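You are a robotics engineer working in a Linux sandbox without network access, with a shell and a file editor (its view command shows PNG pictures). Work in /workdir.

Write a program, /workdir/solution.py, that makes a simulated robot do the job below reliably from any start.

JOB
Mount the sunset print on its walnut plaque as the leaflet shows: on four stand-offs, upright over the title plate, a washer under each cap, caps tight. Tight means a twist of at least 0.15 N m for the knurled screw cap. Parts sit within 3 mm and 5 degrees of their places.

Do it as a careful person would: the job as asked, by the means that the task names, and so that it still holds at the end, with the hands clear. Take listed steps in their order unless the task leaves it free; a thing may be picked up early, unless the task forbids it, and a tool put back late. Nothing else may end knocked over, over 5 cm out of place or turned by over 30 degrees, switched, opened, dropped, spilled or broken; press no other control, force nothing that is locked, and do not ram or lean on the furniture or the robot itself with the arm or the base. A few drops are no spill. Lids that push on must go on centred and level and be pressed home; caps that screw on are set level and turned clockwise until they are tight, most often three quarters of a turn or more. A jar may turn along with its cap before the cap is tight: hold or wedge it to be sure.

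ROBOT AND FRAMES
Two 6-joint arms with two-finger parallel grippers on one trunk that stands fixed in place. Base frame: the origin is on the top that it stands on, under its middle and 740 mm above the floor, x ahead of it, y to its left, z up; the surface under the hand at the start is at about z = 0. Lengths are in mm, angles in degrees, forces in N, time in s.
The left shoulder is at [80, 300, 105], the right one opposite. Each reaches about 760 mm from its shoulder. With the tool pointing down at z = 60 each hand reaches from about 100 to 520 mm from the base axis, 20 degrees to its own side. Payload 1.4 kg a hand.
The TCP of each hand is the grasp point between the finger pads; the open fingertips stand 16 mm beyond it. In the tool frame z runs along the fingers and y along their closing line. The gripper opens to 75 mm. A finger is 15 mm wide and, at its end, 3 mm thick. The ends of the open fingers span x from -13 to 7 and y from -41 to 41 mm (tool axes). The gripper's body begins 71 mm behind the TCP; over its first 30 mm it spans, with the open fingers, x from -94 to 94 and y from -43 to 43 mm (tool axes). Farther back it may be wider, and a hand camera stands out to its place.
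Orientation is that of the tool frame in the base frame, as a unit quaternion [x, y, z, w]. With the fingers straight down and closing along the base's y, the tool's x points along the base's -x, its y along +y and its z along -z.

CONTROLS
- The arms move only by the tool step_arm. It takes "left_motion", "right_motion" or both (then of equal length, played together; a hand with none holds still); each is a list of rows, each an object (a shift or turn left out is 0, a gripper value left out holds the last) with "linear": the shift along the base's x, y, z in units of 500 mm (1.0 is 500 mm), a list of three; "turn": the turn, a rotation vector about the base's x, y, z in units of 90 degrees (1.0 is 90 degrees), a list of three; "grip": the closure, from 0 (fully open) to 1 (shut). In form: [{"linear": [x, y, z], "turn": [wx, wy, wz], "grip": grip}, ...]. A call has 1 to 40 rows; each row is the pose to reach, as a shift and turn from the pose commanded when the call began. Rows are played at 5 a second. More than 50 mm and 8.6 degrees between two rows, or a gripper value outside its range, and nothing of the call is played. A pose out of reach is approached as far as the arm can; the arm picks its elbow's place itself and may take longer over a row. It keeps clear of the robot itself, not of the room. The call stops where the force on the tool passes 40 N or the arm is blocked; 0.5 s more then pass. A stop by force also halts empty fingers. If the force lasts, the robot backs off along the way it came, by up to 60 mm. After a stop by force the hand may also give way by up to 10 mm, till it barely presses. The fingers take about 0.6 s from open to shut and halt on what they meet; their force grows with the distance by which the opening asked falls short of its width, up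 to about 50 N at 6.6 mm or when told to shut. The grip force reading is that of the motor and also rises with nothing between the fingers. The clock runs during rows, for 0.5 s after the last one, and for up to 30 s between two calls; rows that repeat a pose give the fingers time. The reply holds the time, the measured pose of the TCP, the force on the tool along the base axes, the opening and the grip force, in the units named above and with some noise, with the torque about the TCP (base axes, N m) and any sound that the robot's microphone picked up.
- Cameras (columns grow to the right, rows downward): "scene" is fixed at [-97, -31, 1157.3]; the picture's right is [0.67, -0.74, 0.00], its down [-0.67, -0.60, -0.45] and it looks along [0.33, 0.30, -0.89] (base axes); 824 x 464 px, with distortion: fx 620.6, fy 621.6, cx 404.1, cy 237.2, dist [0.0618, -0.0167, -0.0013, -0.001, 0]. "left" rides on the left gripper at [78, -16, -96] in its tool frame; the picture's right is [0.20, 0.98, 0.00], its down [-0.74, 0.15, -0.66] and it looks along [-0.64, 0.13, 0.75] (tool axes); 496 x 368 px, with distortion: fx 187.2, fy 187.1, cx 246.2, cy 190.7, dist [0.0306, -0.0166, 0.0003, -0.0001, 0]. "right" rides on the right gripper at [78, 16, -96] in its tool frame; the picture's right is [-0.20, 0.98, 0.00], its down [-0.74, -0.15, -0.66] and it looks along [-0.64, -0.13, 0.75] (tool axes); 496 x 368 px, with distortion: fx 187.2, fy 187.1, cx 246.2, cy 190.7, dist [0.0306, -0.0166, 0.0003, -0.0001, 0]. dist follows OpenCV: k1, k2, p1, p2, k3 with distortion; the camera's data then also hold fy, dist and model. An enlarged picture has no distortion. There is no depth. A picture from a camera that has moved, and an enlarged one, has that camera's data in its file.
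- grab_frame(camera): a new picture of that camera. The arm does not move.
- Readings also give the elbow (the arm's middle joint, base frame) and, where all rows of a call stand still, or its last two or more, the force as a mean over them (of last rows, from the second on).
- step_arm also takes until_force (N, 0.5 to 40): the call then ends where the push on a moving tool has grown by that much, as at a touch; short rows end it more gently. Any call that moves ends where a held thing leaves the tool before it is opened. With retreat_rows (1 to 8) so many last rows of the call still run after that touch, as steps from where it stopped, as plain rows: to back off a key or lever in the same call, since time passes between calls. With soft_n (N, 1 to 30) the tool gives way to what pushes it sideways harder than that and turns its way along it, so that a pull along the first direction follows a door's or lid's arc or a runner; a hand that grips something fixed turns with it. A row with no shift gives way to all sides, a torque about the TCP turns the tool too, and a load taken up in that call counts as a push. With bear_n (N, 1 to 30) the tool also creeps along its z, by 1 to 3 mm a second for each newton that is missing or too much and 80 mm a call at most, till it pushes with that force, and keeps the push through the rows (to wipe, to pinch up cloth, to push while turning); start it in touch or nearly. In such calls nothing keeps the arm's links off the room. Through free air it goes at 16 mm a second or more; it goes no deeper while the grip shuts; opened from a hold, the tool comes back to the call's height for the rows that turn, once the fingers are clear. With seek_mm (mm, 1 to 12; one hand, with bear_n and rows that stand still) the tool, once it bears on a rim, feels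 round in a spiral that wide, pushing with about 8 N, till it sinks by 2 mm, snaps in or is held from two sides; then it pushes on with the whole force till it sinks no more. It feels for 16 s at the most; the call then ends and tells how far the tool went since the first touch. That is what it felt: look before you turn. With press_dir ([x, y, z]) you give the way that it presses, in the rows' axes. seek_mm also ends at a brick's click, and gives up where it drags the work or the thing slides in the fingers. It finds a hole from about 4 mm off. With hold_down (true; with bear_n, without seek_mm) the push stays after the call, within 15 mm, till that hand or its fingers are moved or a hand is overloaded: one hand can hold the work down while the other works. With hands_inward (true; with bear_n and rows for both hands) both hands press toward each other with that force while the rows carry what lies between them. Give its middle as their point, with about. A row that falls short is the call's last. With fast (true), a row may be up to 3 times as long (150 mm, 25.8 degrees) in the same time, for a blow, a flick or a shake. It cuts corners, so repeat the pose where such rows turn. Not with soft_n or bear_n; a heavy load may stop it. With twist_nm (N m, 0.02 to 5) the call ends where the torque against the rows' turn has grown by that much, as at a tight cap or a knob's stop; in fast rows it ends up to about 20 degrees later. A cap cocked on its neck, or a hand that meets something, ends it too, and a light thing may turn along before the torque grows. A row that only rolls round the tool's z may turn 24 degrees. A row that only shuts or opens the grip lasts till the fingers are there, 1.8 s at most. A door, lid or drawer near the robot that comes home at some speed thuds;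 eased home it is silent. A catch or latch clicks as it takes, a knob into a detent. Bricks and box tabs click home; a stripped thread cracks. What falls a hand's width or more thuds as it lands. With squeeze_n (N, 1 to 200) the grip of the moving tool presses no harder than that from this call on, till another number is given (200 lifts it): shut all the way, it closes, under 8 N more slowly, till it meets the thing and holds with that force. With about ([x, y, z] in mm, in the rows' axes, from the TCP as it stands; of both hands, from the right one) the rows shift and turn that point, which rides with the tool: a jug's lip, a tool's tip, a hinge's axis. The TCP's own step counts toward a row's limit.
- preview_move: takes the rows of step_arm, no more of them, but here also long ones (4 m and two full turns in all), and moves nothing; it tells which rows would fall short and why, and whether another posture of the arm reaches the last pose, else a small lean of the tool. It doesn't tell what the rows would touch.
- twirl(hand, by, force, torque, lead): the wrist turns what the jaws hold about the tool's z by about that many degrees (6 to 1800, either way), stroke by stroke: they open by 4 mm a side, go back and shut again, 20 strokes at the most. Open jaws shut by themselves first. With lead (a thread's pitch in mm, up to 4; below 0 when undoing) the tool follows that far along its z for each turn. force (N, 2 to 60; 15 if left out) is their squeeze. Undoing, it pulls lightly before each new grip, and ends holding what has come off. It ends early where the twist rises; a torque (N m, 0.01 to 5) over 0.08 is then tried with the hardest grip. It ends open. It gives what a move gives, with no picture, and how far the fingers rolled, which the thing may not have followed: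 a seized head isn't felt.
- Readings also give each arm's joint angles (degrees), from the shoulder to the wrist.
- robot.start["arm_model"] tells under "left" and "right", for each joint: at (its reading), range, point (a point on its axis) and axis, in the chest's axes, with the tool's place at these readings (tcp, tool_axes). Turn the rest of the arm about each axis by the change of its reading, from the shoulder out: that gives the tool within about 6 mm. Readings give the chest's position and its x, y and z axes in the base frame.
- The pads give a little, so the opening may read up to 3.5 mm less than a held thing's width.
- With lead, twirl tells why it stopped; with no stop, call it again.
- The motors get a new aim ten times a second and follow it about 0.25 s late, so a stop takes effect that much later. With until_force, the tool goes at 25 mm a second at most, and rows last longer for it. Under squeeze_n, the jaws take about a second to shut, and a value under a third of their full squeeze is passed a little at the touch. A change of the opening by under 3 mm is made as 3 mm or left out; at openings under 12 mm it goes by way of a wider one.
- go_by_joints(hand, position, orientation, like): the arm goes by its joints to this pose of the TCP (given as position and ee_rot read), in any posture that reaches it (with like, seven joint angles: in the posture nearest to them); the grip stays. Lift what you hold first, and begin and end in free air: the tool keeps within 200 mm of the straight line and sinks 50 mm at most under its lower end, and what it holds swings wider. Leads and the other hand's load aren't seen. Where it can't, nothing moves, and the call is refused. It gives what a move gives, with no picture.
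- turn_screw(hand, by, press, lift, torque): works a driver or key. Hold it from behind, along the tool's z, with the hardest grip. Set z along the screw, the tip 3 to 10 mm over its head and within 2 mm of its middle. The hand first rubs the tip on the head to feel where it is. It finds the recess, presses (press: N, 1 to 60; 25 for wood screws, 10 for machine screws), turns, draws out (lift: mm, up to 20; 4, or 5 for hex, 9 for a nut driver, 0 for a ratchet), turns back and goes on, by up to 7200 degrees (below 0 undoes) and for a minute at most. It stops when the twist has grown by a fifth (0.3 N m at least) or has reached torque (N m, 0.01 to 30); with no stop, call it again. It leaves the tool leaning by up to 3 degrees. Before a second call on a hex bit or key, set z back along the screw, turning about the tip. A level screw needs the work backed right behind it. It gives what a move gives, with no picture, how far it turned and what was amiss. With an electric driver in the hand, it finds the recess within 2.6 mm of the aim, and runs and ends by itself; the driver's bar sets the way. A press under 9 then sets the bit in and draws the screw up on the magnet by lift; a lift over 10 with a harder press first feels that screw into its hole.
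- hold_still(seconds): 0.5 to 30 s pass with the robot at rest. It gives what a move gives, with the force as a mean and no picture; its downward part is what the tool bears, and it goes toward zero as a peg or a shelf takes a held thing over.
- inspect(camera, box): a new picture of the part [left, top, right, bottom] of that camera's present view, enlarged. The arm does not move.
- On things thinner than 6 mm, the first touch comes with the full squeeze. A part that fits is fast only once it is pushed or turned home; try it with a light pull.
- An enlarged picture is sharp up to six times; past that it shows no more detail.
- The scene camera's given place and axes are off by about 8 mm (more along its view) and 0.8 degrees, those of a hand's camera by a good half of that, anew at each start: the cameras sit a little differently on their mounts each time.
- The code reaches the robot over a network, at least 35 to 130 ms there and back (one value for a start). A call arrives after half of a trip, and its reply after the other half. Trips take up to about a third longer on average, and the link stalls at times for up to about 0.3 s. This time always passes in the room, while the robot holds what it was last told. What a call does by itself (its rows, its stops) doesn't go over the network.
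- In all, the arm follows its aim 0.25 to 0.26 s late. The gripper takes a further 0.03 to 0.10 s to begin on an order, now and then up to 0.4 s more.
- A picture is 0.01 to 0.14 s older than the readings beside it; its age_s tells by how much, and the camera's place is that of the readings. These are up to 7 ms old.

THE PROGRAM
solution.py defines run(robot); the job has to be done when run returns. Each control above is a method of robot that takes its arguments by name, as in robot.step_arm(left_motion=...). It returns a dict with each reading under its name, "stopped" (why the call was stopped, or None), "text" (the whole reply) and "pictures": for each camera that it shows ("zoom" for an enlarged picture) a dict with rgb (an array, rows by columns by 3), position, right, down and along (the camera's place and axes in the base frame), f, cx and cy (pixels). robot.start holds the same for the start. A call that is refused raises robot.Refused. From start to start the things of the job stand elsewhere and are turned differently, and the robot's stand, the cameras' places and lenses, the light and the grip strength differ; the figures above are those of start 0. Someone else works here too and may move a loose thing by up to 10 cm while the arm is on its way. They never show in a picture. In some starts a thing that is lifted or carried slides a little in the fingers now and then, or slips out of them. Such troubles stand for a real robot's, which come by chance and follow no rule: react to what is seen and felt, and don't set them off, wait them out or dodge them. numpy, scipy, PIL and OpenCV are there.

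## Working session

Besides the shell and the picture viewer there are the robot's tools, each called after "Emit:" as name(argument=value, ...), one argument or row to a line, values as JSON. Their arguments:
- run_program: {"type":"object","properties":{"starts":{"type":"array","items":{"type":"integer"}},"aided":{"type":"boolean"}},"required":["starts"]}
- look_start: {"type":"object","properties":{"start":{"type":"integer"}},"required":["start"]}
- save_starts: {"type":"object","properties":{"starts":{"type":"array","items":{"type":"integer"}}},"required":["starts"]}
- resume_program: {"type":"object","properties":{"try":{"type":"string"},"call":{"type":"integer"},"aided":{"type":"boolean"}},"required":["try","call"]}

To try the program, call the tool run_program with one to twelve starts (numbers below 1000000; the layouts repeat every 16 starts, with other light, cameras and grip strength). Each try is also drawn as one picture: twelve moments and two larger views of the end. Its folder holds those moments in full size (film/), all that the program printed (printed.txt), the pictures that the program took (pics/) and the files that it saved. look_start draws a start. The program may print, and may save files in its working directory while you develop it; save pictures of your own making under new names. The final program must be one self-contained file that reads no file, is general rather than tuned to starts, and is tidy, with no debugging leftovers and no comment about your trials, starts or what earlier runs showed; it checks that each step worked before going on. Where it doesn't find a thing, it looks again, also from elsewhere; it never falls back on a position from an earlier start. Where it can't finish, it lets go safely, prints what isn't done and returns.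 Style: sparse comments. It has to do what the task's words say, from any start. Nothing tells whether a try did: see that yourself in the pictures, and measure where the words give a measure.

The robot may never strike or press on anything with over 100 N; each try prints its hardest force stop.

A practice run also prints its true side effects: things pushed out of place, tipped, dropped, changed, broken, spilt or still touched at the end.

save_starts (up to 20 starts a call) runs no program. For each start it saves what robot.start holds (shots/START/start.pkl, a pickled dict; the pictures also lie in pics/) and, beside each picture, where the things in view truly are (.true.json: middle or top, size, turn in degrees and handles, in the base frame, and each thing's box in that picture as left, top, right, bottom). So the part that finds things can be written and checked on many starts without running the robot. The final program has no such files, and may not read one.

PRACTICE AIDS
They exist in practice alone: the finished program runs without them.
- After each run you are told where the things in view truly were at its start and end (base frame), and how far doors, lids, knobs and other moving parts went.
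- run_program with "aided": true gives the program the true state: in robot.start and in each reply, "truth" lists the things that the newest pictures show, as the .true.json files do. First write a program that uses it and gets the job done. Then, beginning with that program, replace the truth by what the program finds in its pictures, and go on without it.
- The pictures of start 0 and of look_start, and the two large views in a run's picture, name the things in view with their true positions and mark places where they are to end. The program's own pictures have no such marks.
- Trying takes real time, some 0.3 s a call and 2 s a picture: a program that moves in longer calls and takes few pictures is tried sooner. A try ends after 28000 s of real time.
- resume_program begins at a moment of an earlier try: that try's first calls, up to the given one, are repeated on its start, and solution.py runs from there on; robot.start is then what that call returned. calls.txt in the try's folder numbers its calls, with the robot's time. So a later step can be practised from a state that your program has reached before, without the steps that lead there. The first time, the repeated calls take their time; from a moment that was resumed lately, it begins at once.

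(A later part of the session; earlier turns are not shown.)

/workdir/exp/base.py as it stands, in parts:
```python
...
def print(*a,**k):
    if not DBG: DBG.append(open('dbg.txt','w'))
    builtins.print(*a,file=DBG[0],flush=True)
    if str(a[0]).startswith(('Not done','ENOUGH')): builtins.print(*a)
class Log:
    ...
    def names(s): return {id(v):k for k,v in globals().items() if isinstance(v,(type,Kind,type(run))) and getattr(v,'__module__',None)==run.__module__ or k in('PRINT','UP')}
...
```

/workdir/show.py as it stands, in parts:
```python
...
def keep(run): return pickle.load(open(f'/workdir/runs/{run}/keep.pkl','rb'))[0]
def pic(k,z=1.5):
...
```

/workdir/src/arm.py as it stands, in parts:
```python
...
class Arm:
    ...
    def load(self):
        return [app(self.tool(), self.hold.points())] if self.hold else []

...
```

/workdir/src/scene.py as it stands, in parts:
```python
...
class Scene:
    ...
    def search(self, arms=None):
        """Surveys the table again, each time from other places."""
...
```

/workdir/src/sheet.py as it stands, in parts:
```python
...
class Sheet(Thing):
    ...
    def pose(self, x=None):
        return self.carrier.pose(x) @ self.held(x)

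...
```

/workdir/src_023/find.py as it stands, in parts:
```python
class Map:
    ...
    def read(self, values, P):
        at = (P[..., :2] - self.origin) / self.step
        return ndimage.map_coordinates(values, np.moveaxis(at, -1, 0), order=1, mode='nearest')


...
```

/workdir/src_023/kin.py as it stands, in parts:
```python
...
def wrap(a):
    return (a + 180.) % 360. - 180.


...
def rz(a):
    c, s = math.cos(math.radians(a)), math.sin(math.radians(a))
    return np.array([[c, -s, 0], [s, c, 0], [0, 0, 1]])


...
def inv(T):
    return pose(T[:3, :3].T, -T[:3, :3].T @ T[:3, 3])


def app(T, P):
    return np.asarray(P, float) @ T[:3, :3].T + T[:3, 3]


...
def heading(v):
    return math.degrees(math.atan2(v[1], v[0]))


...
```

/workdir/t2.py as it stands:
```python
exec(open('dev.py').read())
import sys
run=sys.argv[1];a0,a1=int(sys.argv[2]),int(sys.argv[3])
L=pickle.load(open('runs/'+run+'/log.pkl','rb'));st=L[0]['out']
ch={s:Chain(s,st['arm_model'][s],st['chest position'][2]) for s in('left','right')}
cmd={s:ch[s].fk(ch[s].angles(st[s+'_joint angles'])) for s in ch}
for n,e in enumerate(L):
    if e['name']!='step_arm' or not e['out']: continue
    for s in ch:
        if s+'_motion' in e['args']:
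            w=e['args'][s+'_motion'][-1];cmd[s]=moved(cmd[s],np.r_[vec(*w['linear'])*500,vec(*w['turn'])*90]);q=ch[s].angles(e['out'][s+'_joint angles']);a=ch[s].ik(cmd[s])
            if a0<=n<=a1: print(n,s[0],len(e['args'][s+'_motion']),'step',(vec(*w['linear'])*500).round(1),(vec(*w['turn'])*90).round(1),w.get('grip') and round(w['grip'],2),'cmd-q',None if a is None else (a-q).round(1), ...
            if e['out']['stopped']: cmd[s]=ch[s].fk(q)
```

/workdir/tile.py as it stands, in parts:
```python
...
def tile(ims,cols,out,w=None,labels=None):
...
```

View /workdir/v/a.png

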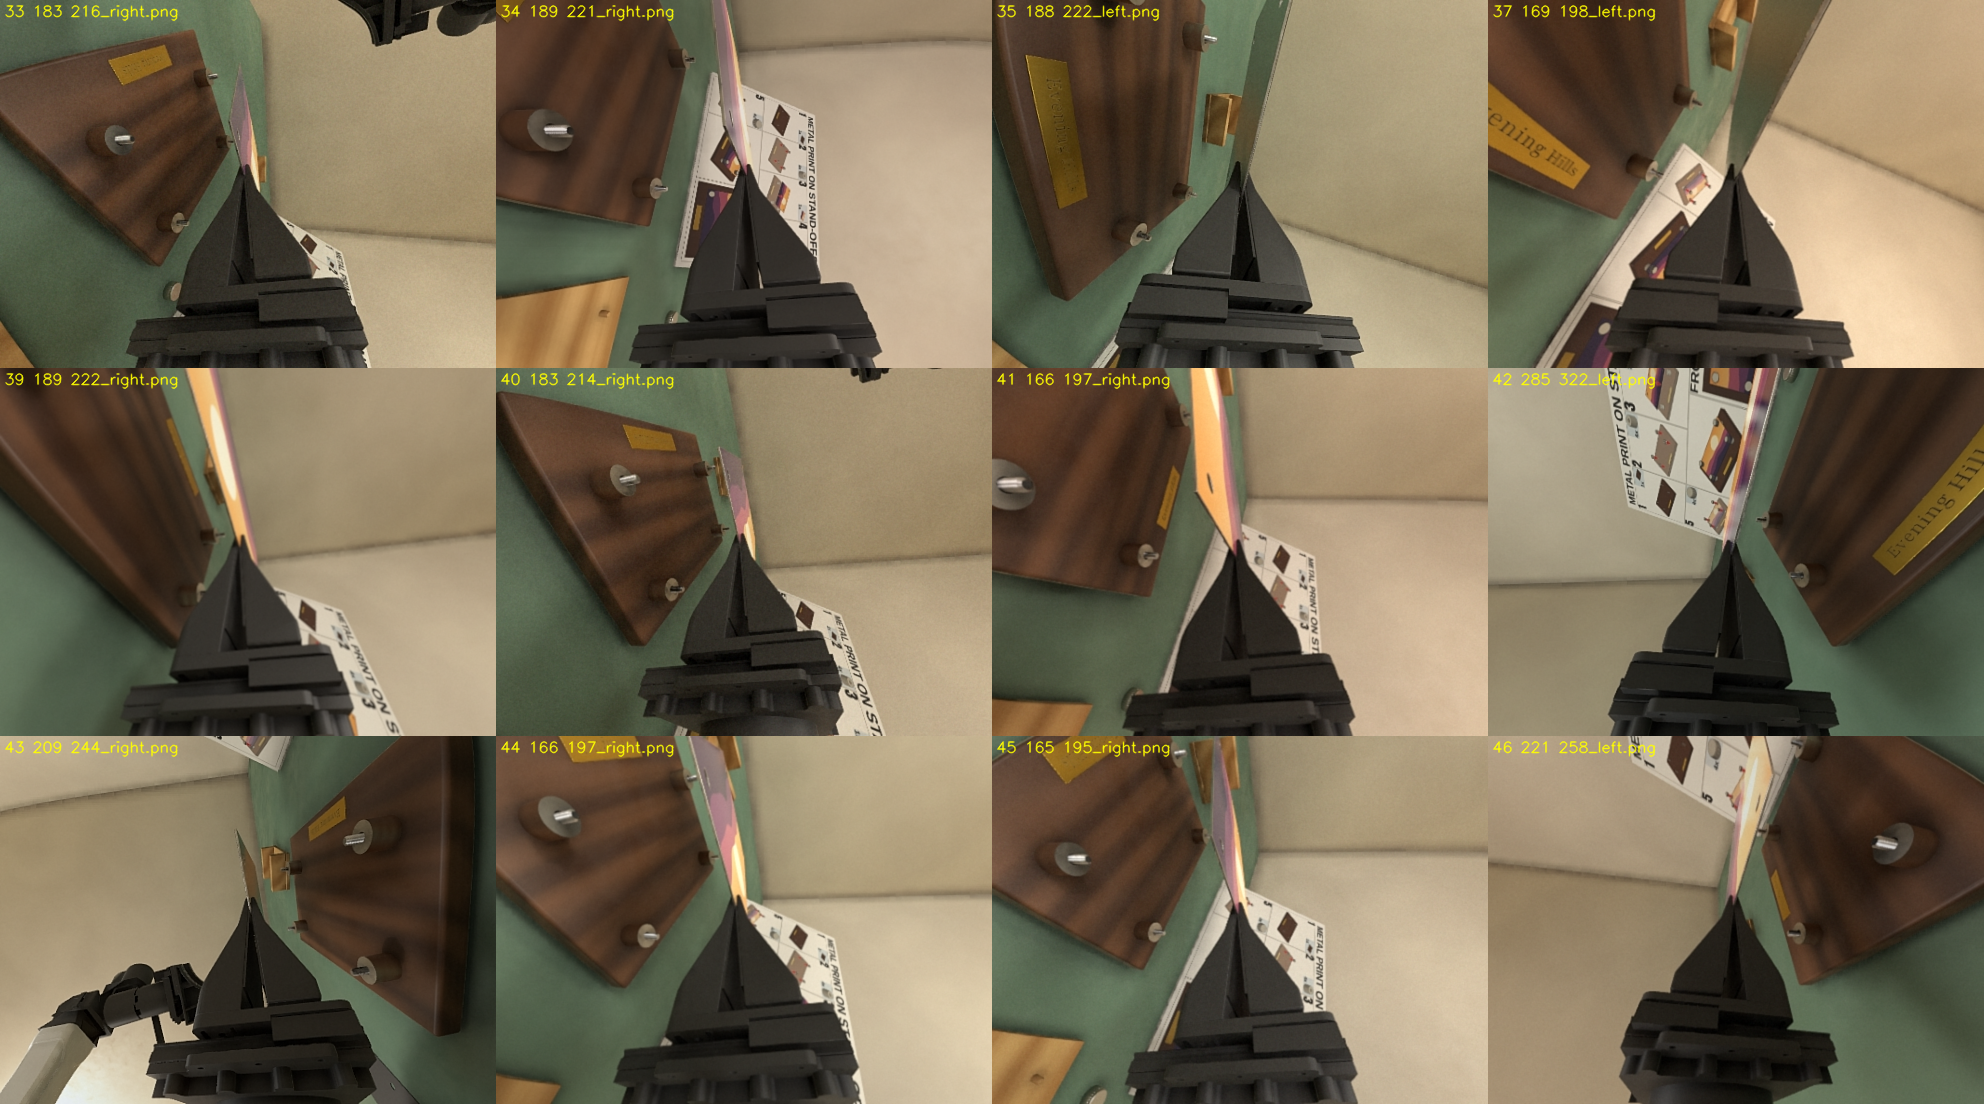

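```bash
cd /workdir && python3 - <<'E'
import glob,json,re,numpy as np
rows={}
for f in glob.glob('runs/*_start*/pics/000_scene.json')+glob.glob('shots/*/pics/000_scene.json'):
    s=int(re.search(r'(?:start|shots/)(\d+)/',f).group(1));d=json.load(open(f))
    rows[s]=(np.round(d['position']).tolist(),np.round(d['along'],2).tolist(),round(d['f']))
for s in sorted(rows,key=lambda s:(s%16,s)): print(s%16,s,rows[s])
E
```

```text
0 0 ([-97.0, -31.0, 1157.0], [0.33, 0.3, -0.89], 621)
0 16 ([-100.0, 170.0, 1195.0], [0.31, 0.03, -0.95], 584)
1 1 ([-223.0, -613.0, 437.0], [0.59, 0.74, -0.33], 621)
1 17 ([-42.0, 317.0, 1169.0], [0.27, -0.04, -0.96], 621)
1 33 ([-74.0, 258.0, 1159.0], [0.32, -0.01, -0.95], 621)
2 2 ([-57.0, 44.0, 1064.0], [0.33, 0.03, -0.94], 621)
2 34 ([48.0, 55.0, 1098.0], [0.21, 0.03, -0.98], 583)
3 3 ([-148.0, 204.0, 1188.0], [0.38, 0.06, -0.92], 621)
3 19 ([-286.0, -605.0, 466.0], [0.58, 0.77, -0.28], 621)
3 35 ([-279.0, -617.0, 439.0], [0.57, 0.78, -0.25], 621)
4 4 ([-786.0, -1155.0, 828.0], [0.65, 0.62, -0.44], 621)
4 20 ([11.0, 181.0, 1061.0], [0.22, -0.28, -0.93], 621)
5 5 ([7.0, 131.0, 1206.0], [0.26, 0.05, -0.96], 621)
5 21 ([26.0, 96.0, 1205.0], [0.25, 0.08, -0.97], 621)
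5 37 ([-160.0, 253.0, 1158.0], [0.4, -0.01, -0.92], 621)
6 6 ([-194.0, -664.0, 471.0], [0.53, 0.79, -0.31], 621)
7 7 ([79.0, 271.0, 1132.0], [0.16, -0.14, -0.98], 539)
7 23 ([-88.0, 323.0, 1089.0], [0.29, -0.16, -0.94], 578)
7 39 ([-39.0, 310.0, 1105.0], [0.25, -0.15, -0.96], 565)
8 8 ([-152.0, -444.0, 788.0], [0.37, 0.64, -0.67], 621)
8 40 ([-235.0, -534.0, 575.0], [0.57, 0.68, -0.47], 621)
9 9 ([-90.0, 248.0, 1130.0], [0.35, -0.0, -0.94], 621)
9 25 ([-32.0, -332.0, 951.0], [0.25, 0.55, -0.79], 585)
9 41 ([-281.0, -274.0, 848.0], [0.49, 0.48, -0.73], 621)
10 10 ([-334.0, -373.0, 758.0], [0.55, 0.56, -0.61], 621)
10 26 ([-261.0, 872.0, 834.0], [0.56, -0.49, -0.67], 621)
10 42 ([-252.0, -565.0, 569.0], [0.59, 0.68, -0.43], 621)
11 11 ([-208.0, -575.0, 543.0], [0.55, 0.72, -0.41], 621)
11 27 ([-99.0, 229.0, 1132.0], [0.38, -0.0, -0.93], 621)
11 43 ([-27.0, 284.0, 1157.0], [0.32, -0.04, -0.95], 621)
12 12 ([-96.0, 59.0, 638.0], [0.51, 0.46, -0.73], 331)
12 28 ([-284.0, -672.0, 1052.0], [0.44, 0.62, -0.66], 621)
12 44 ([-83.0, 42.0, 639.0], [0.61, 0.33, -0.72], 345)
13 13 ([-85.0, 75.0, 998.0], [0.4, -0.13, -0.91], 621)
13 45 ([105.0, 193.0, 1047.0], [0.17, -0.2, -0.96], 621)
14 14 ([-219.0, -593.0, 582.0], [0.55, 0.73, -0.4], 621)
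14 30 ([-477.0, 973.0, 700.0], [0.7, -0.47, -0.54], 621)
14 46 ([-330.0, -571.0, 484.0], [0.65, 0.7, -0.29], 621)
15 15 ([-16.0, 268.0, 1010.0], [0.25, -0.26, -0.93], 559)
15 31 ([-62.0, 210.0, 1006.0], [0.33, -0.21, -0.92], 600)
```

```bash
cd /workdir && cat > t4.py <<'E'
exec(open('show.py').read().split("if __name__")[0])
ims=[];names=[]
for run,idx in (('024_start43',(0,1,2,3)),('024_start41',(0,)),('024_start44',(0,)),('024_start40',(1,2)),('024_start35',(0,1,2,3,4,5,6,7))):
    Ks=[k for k in keep(run) if k['tag'] in('sheet','seated')]
    for i in idx: ims.append(pic(Ks[i],1));names.append(f"{run[-2:]} {i} {Ks[i]['call']}")
tile(ims,4,'v/a.png',2000,names)
E
python3 t4.py; sed -n '/== Mounting/,/== Hardware/p' runs/024_start35/dbg.txt | cut -c1-170 | head -40
```

```text
== Mounting call 140 cpu 16 real 4.5
print plan ('l', 2, 0, 0, 1) 9.8
  print seen [None, (np.float64(0.99), 140)] [ 0.57 -0.07  0.    0.    0.   -0.01]
  shut 0.4 49/39 [ 0.35 -0.81 -0.57 -0.25 -0.38 -0.82] [ 1.6  0.4 -1.8]
      sheet 0.00 0 [0. 0. 0. 0. 0. 0.]
    sheet [0. 0. 0. 0. 0. 0.] vis 0.29
  onward inf 7.7 7.7 (('r', 3, 0, -15, 1), array([400.,   0., 210.]), 128)
      sheet 0.35 12 [-4.44 -0.71  1.66 -1.08  0.06 -2.89]
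    sheet [0. 0. 0. 0. 0. 0.] vis 0.20
  shut 0.4 50/39 [-0.36  0.47 -1.18  1.21  0.66 -0.55] [-2.3 -3.2 -0.2]
      sheet 0.00 0 [0. 0. 0. 0. 0. 0.]
    sheet [0. 0. 0. 0. 0. 0.] vis 0.00
  onward inf 6.1 6.1 (('l', 1, 0, 15, -1), array([340.,   0., 210.]), -180)
      sheet 0.83 30 [12.27 -9.9  -2.36 -1.95  0.23  0.12]
    sheet [-8.98  8.15 -0.02  1.85 -0.27  0.27] vis 0.22
  shut 0.8 50/36 [-0.3   0.55 -0.88 -1.22  0.5  -0.56] [-2.1  1.5 -0.3]
      sheet 1.00 1 [ 0.17  5.09  2.65 -1.68 -0.85  1.06]
    sheet [0. 0. 0. 0. 0. 0.] vis 0.10
  onward 3.1 6.5 3.1 None
      sheet 0.00 0 [ 0.04 -0.01 -0.03 -0.03 -0.02 -0.01]
    sheet [0. 0. 0. 0. 0. 0.] vis 0.19
  lay tilt 18.0 [0. 0. 0. 0. 0. 0.]
      sheet 0.97 128 [ -0.67 -15.09   0.64  -0.07   0.17   3.38]
  holes (np.float64(0.78), 53) [[4.1, -19.9, 2.1], [3.8, -9.8, 1.6], [-1.9, -9.9, 1.4], [-1.6, -20.1, 1.9]]
print plan ('l', 1, -28, 0, -1) 5.3
  shut 0.6 50/39 [ 0.37 -0.13 -0.46  1.32 -1.92  0.7 ] [-0.3  0.1 -0.2]
      sheet 0.00 0 [0. 0. 0. 0. 0. 0.]
    sheet [0. 0. 0. 0. 0. 0.] vis 0.09
  onward 2.6 6.5 2.6 None
      sheet 0.00 0 [0. 0. 0. 0. 0. 0.]
    sheet [0. 0. 0. 0. 0. 0.] vis 0.00
  lay tilt 18.0 [ 0.51 -0.53  0.    0.    0.   -0.15]
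      sheet 0.91 125 [-0.13  1.63 -5.66 -0.54 -3.54  0.5 ]
  holes (np.float64(1.0), 75) [[0.3, 0.8, -9.9], [-0.1, 2.4, 0.9], [-0.9, 2.3, 0.7], [-0.6, 0.8, -10.1]]
push (3, 0.56) left 1 0.0 [1.9 1.1]
      sheet 0.73 82 [-0.08  0.04  2.39  0.26  0.26  0.17]
  holes None [[0.3, 0.7, -7.4], [0.0, 2.5, 2.6], [-1.0, 2.5, 2.7], [-0.7, 0.7, -7.2]]
      sheet 0.79 81 [-0.03  0.32  0.23  0.09 -0.08  0.01]
  holes None [[0.3, 0.9, -7.4], [-0.0, 2.8, 2.8], [-1.1, 2.8, 3.1], [-0.8, 0.9, -7.0]]
      sheet 0.68 72 [ 1.83 -2.33 -4.11 -0.33  3.31 -0.33]
```

View /workdir/v/a.png

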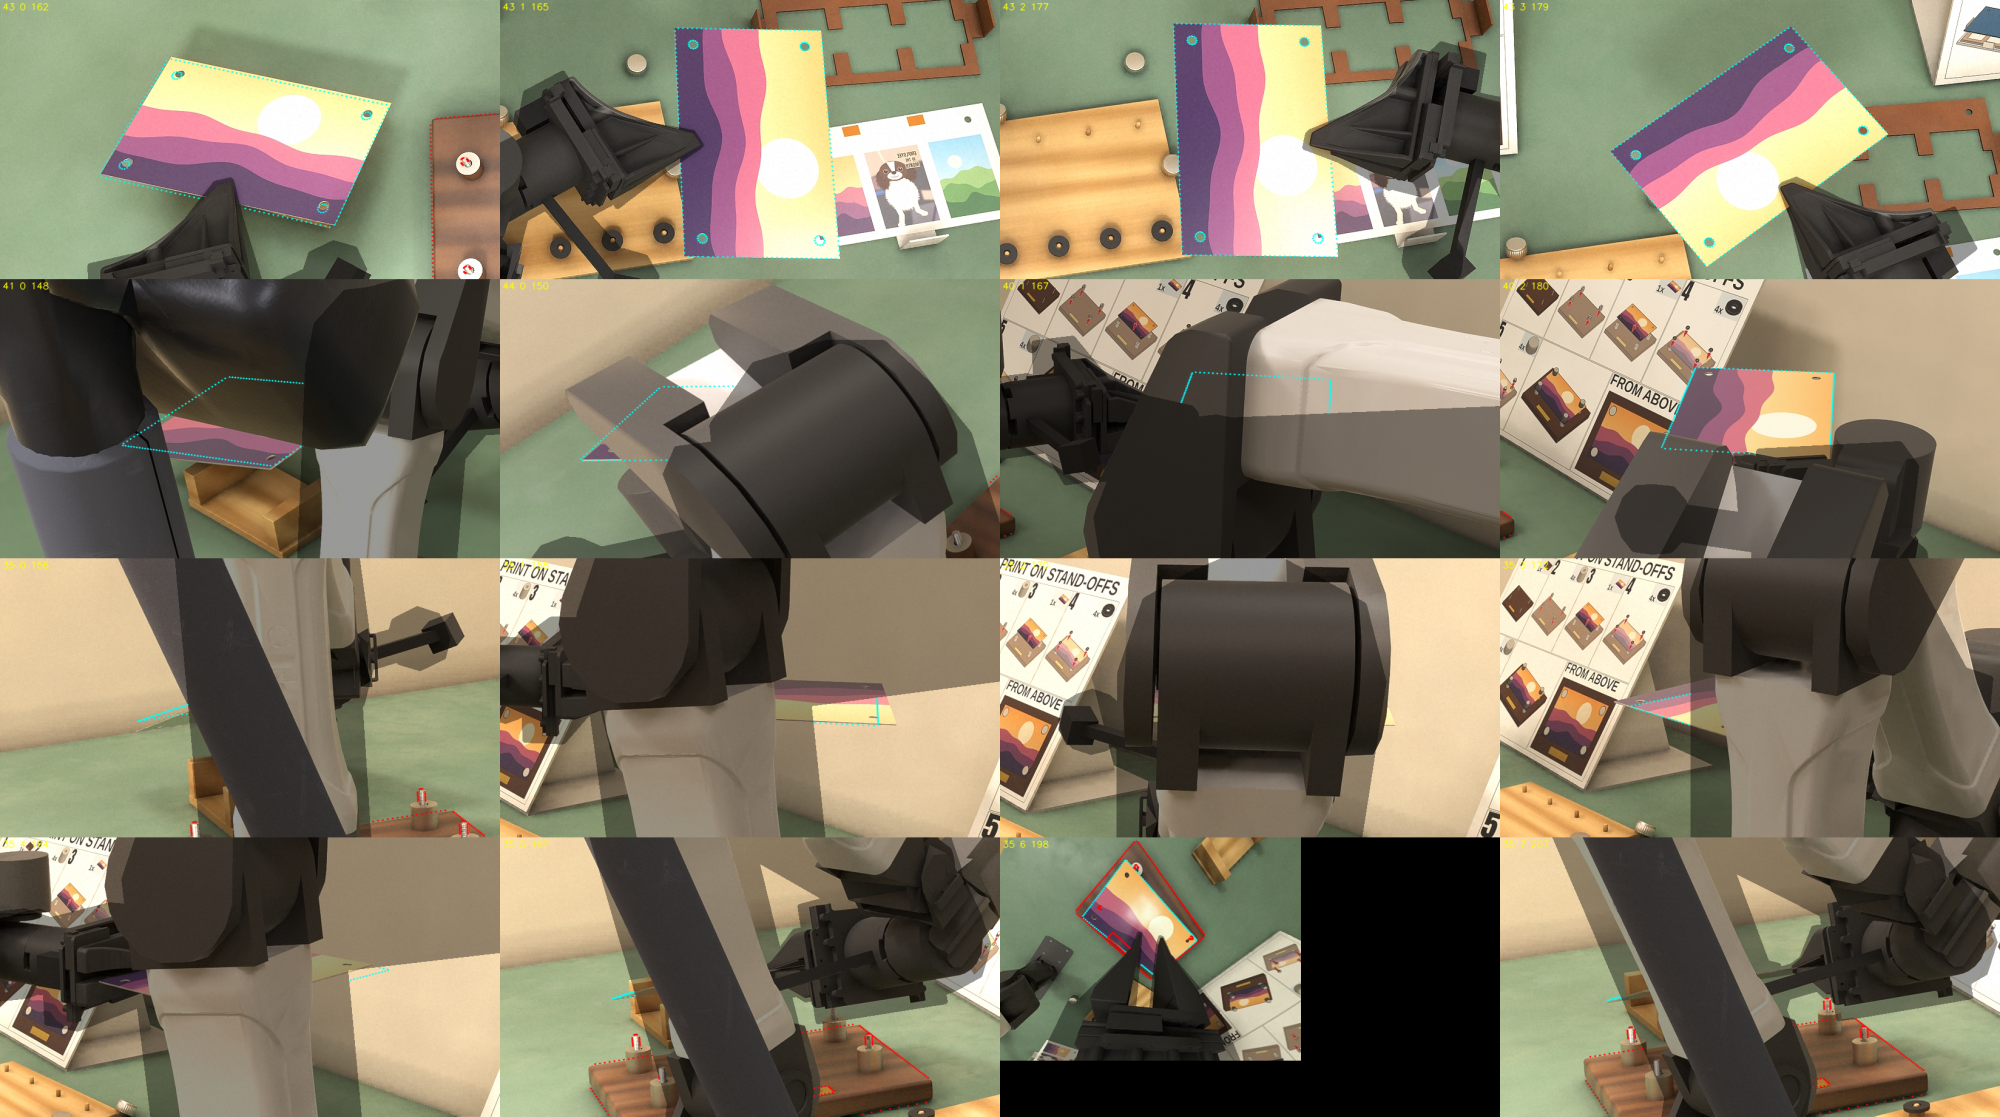

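```bash
cd /workdir && cat > t5.py <<'E'
exec(open('show.py').read().split("if __name__")[0])
for run in sys.argv[1:]:
    L=pickle.load(open(f'runs/{run}/log.pkl','rb'));print('==',run)
    for k in keep(run):
        if k['tag']!='seated': continue
        tr={t['name']:t for t in L[k['call']]['out']['truth']}
        if not hasattr(sys,'x'): sys.x=1;print([ (n,t) for n,t in tr.items() if 'print' in n or 'plaque' in n])
        pr=[t for n,t in tr.items() if 'print' in n and 'rest' not in n];pl=[t for n,t in tr.items() if 'plaque' in n]
        H=inv(k['plaque'])@k['P'];est=np.r_[H[:3,3]-(0,8.7,51.3),heading(H[:3,0])]
        if pr and pl:
            key=[a for a in pr[0] if 'yaw' in a or 'turn' in a][0]
            Q=pose(rz(pl[0][key]),(*pl[0]['centre'][:2],0));c=app(inv(Q),pr[0]['centre'])
            print(k['call'],'est',est.round(1),'true',np.r_[c-(0,8.7,50.8),wrap(pr[0][key]-pl[0][key])].round(1),'plaque',pl[0]['centre'][:2],pl[0][key])
        else: print(k['call'],est.round(1),list(tr))
E
python3 t5.py 024_start34 024_start35 024_start39 024_start45 024_start37 024_start42
```

```text
== 024_start34
[('walnut plaque', {'name': 'walnut plaque', 'centre': [314.0, 90.0, 25.0], 'size': [244.0, 183.0, 51.0], 'yaw': -90.0, 'tilt': 0, 'foot_top_z': [0.0, 51.0]}), ('sunset metal print', {'name': 'sunset metal print', 'centre': [328.0, 93.0, 51.0], 'size': [203.0, 127.0, 1.0], 'yaw': -91.0, 'tilt': 0, 'foot_top_z': [51.0, 52.0]}), ('print rest', {'name': 'print rest', 'centre': [243.0, 412.0, 20.0], 'size': [120.0, 80.0, 40.0], 'yaw': -54.0, 'tilt': 0, 'foot_top_z': [0.0, 40.0]})]
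207 est [-2.9  3.6  0.  -0.7] true [-3.   5.3  0.2 -1. ] plaque [314.0, 90.0] -90.0
210 est [-5.9  4.1 -0.  -0.7] true [-3.   5.3  0.2 -1. ] plaque [314.0, 90.0] -90.0
213 est [-6.3  4.4  0.  -0.6] true [-3.   5.3  0.2 -1. ] plaque [314.0, 90.0] -90.0
216 est [-4.4  0.6  0.   1.3] true [-1.   0.3  0.2  1. ] plaque [314.0, 90.0] -90.0
219 est [-4.  -0.4 -0.   1.9] true [-1.  -0.7  0.2  2. ] plaque [314.0, 90.0] -90.0
222 est [-3.8 -0.7 -0.   1.9] true [-1.  -0.7  0.2  2. ] plaque [314.0, 90.0] -90.0
224 est [-3.7 -1.  -0.   1.9] true [-1.  -0.7  0.2  2. ] plaque [314.0, 90.0] -90.0
227 est [-1.6 -2.3 -3.8  0.5] true [ 1.  -1.7 -4.8  0. ] plaque [314.0, 90.0] -90.0
230 est [-1.8 -2.  -3.8  0.5] true [ 1.  -1.7 -4.8  0. ] plaque [314.0, 90.0] -90.0
233 est [-2.1 -1.9 -4.1  0.4] true [ 1.  -1.7 -4.8  0. ] plaque [314.0, 90.0] -90.0
236 est [-2.8 -2.5 -3.8 -0. ] true [ 1.  -1.7 -4.8  0. ] plaque [314.0, 90.0] -90.0
238 est [-3.4 -2.4 -4.   0.1] true [ 1.  -1.7 -4.8  0. ] plaque [314.0, 90.0] -90.0
241 est [-4.  -1.4 -9.6 -0.5] true [  1.    0.3 -10.8   0. ] plaque [314.0, 90.0] -90.0
244 est [ -4.   -1.1 -10.3  -0.4] true [  1.    0.3 -10.8   0. ] plaque [314.0, 90.0] -90.0
247 est [-4.2 -1.3 -9.9 -0.3] true [  1.    0.3 -10.8   0. ] plaque [314.0, 90.0] -90.0
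250 est [ -0.4  -1.2 -11.4  -0.1] true [  1.    0.3 -10.8   0. ] plaque [314.0, 90.0] -90.0
== 024_start35
198 est [  0.8 -15.2   0.    3.4] true [  0.7 -14.7   0.2   4. ] plaque [188.0, 568.0] -7.0
221 est [-0.3  1.6 -5.6  0.5] true [-0.2  1.3 -4.8  1. ] plaque [188.0, 568.0] -7.0
224 est [-0.4  1.6 -3.3  0.6] true [-0.2  1.3 -4.8  1. ] plaque [188.0, 568.0] -7.0
226 est [-0.4  1.8 -3.1  0.6] true [-0.2  1.3 -4.8  1. ] plaque [188.0, 568.0] -7.0
229 est [ 2.1  0.6 -0.1  0.3] true [  1.   -0.5 -10.8   0. ] plaque [188.0, 568.0] -7.0
232 est [ 2.1  0.3 -0.   0.3] true [  1.   -0.5 -10.8   0. ] plaque [188.0, 568.0] -7.0
235 est [ 1.9  0.2 -0.   0.2] true [  1.   -0.5 -10.8   0. ] plaque [188.0, 568.0] -7.0
238 est [ 1.6 -1.6 -9.9 -0. ] true [  1.   -0.5 -10.8   0. ] plaque [188.0, 568.0] -7.0
== 024_start39
202 est [-5.  -1.8  0.1 -0.1] true [-6.2 -3.5  0.2  0. ] plaque [288.0, 215.0] -170.0
205 est [-6.  -4.3 -0.   0.1] true [-6.2 -3.5  0.2  0. ] plaque [288.0, 215.0] -170.0
212 est [-6.9 -4.1  9.1  0.6] true [-9.3 -4.  10.2  0. ] plaque [288.0, 215.0] -170.0
215 est [-11.6  -3.3   7.7   2.7] true [-12.1  -2.5   7.2   2. ] plaque [288.0, 215.0] -170.0
218 est [-12.7  -1.5   2.    3.4] true [-13.9  -1.2   3.2   3. ] plaque [288.0, 215.0] -170.0
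221 est [-12.7  -2.    0.1   4. ] true [-13.9  -1.2   1.2   3. ] plaque [288.0, 215.0] -170.0
224 est [-13.4  -2.   -0.    3.8] true [-13.9  -1.2   0.2   3. ] plaque [288.0, 215.0] -170.0
249 est [ 3.3  4.7 -8.1  0.1] true [ -0.2   1.5 -10.8   0. ] plaque [288.0, 215.0] -170.0
251 est [  2.6   1.8 -10.   -0.2] true [ -0.2   1.5 -10.8   0. ] plaque [288.0, 215.0] -170.0
== 024_start45
178 est [-1.9  3.2  0.  -0.6] true [-2.3  4.4  0.2 -1. ] plaque [322.0, 108.0] -87.0
181 est [-3.3  3.6 -0.  -0.7] true [-2.3  4.4  0.2 -1. ] plaque [322.0, 108.0] -87.0
183 est [-3.7  4.   0.  -0.5] true [-2.3  4.4  0.2 -1. ] plaque [322.0, 108.0] -87.0
186 est [-1.8  1.6 -5.4  0.5] true [-0.5  1.3 -4.8  0. ] plaque [322.0, 108.0] -87.0
189 est [-1.8  1.3 -5.4  0.4] true [-0.5  1.3 -4.8  0. ] plaque [322.0, 108.0] -87.0
192 est [-1.9  1.4 -5.3  0.4] true [-0.5  1.3 -4.8  0. ] plaque [322.0, 108.0] -87.0
195 est [-1.5  1.5 -4.8  0.6] true [-0.5  1.3 -4.8  0. ] plaque [322.0, 108.0] -87.0
197 est [-1.4  1.4 -5.   0.5] true [-0.5  1.3 -4.8  0. ] plaque [322.0, 108.0] -87.0
200 est [-0.5 -0.8 -8.6 -0.6] true [  0.4  -0.7 -10.8  -1. ] plaque [322.0, 108.0] -87.0
204 est [ 2.3 -1.6 -8.7  0.2] true [  0.4  -0.7 -10.8  -1. ] plaque [322.0, 108.0] -87.0
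== 024_start37
178 est [  1.2  -0.6 -10.8   0.5] true [  1.4  -0.8 -10.8   0. ] plaque [314.0, 430.0] 10.0
== 024_start42
301 est [ -0.2   1.2 -11.4  -0.1] true [  0.2   1.3 -10.8   0. ] plaque [316.0, 379.0] -89.0
```

```bash
cd /workdir && cat > t4.py <<'E'
exec(open('show.py').read().split("if __name__")[0])
ims=[];names=[]
for run,idx in (('024_start39',(0,1,2,7)),('024_start34',(0,1,2,12)),('024_start35',(4,))):
    Ks=[k for k in keep(run) if k['tag'] in('seated',)]
    for i in idx: ims.append(pic(Ks[i],1.4));names.append(f"{run[-2:]} {i} {Ks[i]['call']}")
tile(ims,3,'v/a.png',2080,names)
E
python3 t4.py; python3 t2.py 024_start39 202 214
```

```text
203 r 34 step [-146.8 -685.6   27.7] [-21.4  31.4 -78.5] 0.71 cmd-q [-0.5 -1.   1.1  0.4  0.5 -0.8] q [-75.   -9.9  97.6  80.3   0.2 -60. ] F [2.1, -2.1, 0.9] w 21.6 None 
204 l 20 step [ 322.4 -272.  -110.2] [ -6.8   9.5 -96.6] 0.81 cmd-q [-0.4  0.7 -0.2 -0.6  0.   0.7] q [-9.8 17.5 92.1 69.1 -1.2 69.6] F [-2.4, 1.2, -0.4] w 14.4 None 
206 l 5 step [ -8.   15.6 -33. ] [1.6 1.7 1.4] None cmd-q [ 0.7  1.3  1.3 -2.2  0.9  0.7] q [-9.1 17.9 97.1 65.1 -0.8 70. ] F [0.3, -1.0, 4.2] w 14.4 None 
207 l 3 step [-0.3  0.  -0.2] [ 0.   0.1 -0. ] None cmd-q [ 0.7  1.3  1.1 -1.8  0.9  0.6] q [-9.1 17.9 97.4 64.7 -0.8 70.1] F [0.6, -1.4, 4.9] w 14.4 None 
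208 l 3 step [ 1.9  0.  -1.1] [ 0.1 -0.4 -0. ] None cmd-q [ 0.7  1.4  1.1 -2.1  0.7  0.7] q [-9.1 17.9 97.5 64.4 -0.5 70. ] F [-0.8, -2.4, 4.9] w 14.4 None 
209 l 3 step [ 1.6 -0.2 -0.8] [-0.  -0.3  0. ] None cmd-q [ 0.7  1.5  1.1 -2.3  0.7  0.7] q [-9.1 18.  97.5 64.2 -0.5 70. ] F [-0.7, -1.1, 4.1] w 14.4 None 
210 l 3 step [-0.1  0.  -0.5] [ 0.   0.1 -0. ] None cmd-q [ 0.7  1.5  1.1 -2.2  0.7  0.7] q [-9.1 18.  97.5 64.1 -0.5 70. ] F [-0.7, -0.6, 3.8] w 14.4 None 
211 l 3 step [-0.  0.  0.] [0. 0. 0.] None cmd-q [ 0.7  1.5  1.1 -2.1  0.7  0.7] q [-9.1 18.  97.5 64.  -0.5 70. ] F [-1.0, -1.7, 5.2] w 14.4 None Traceback (most recent call last):
  File "/workdir/t2.py", line 11, in <module>
    w=e['args'][s+'_motion'][-1];cmd[s]=moved(cmd[s],np.r_[vec(*w['linear'])*500,vec(*w['turn'])*90]);q=ch[s].angles(e['out'][s+'_joint angles']);a=ch[s].ik(cmd[s])
                                                                ~^^^^^^^^^^
KeyError: 'linear'
```

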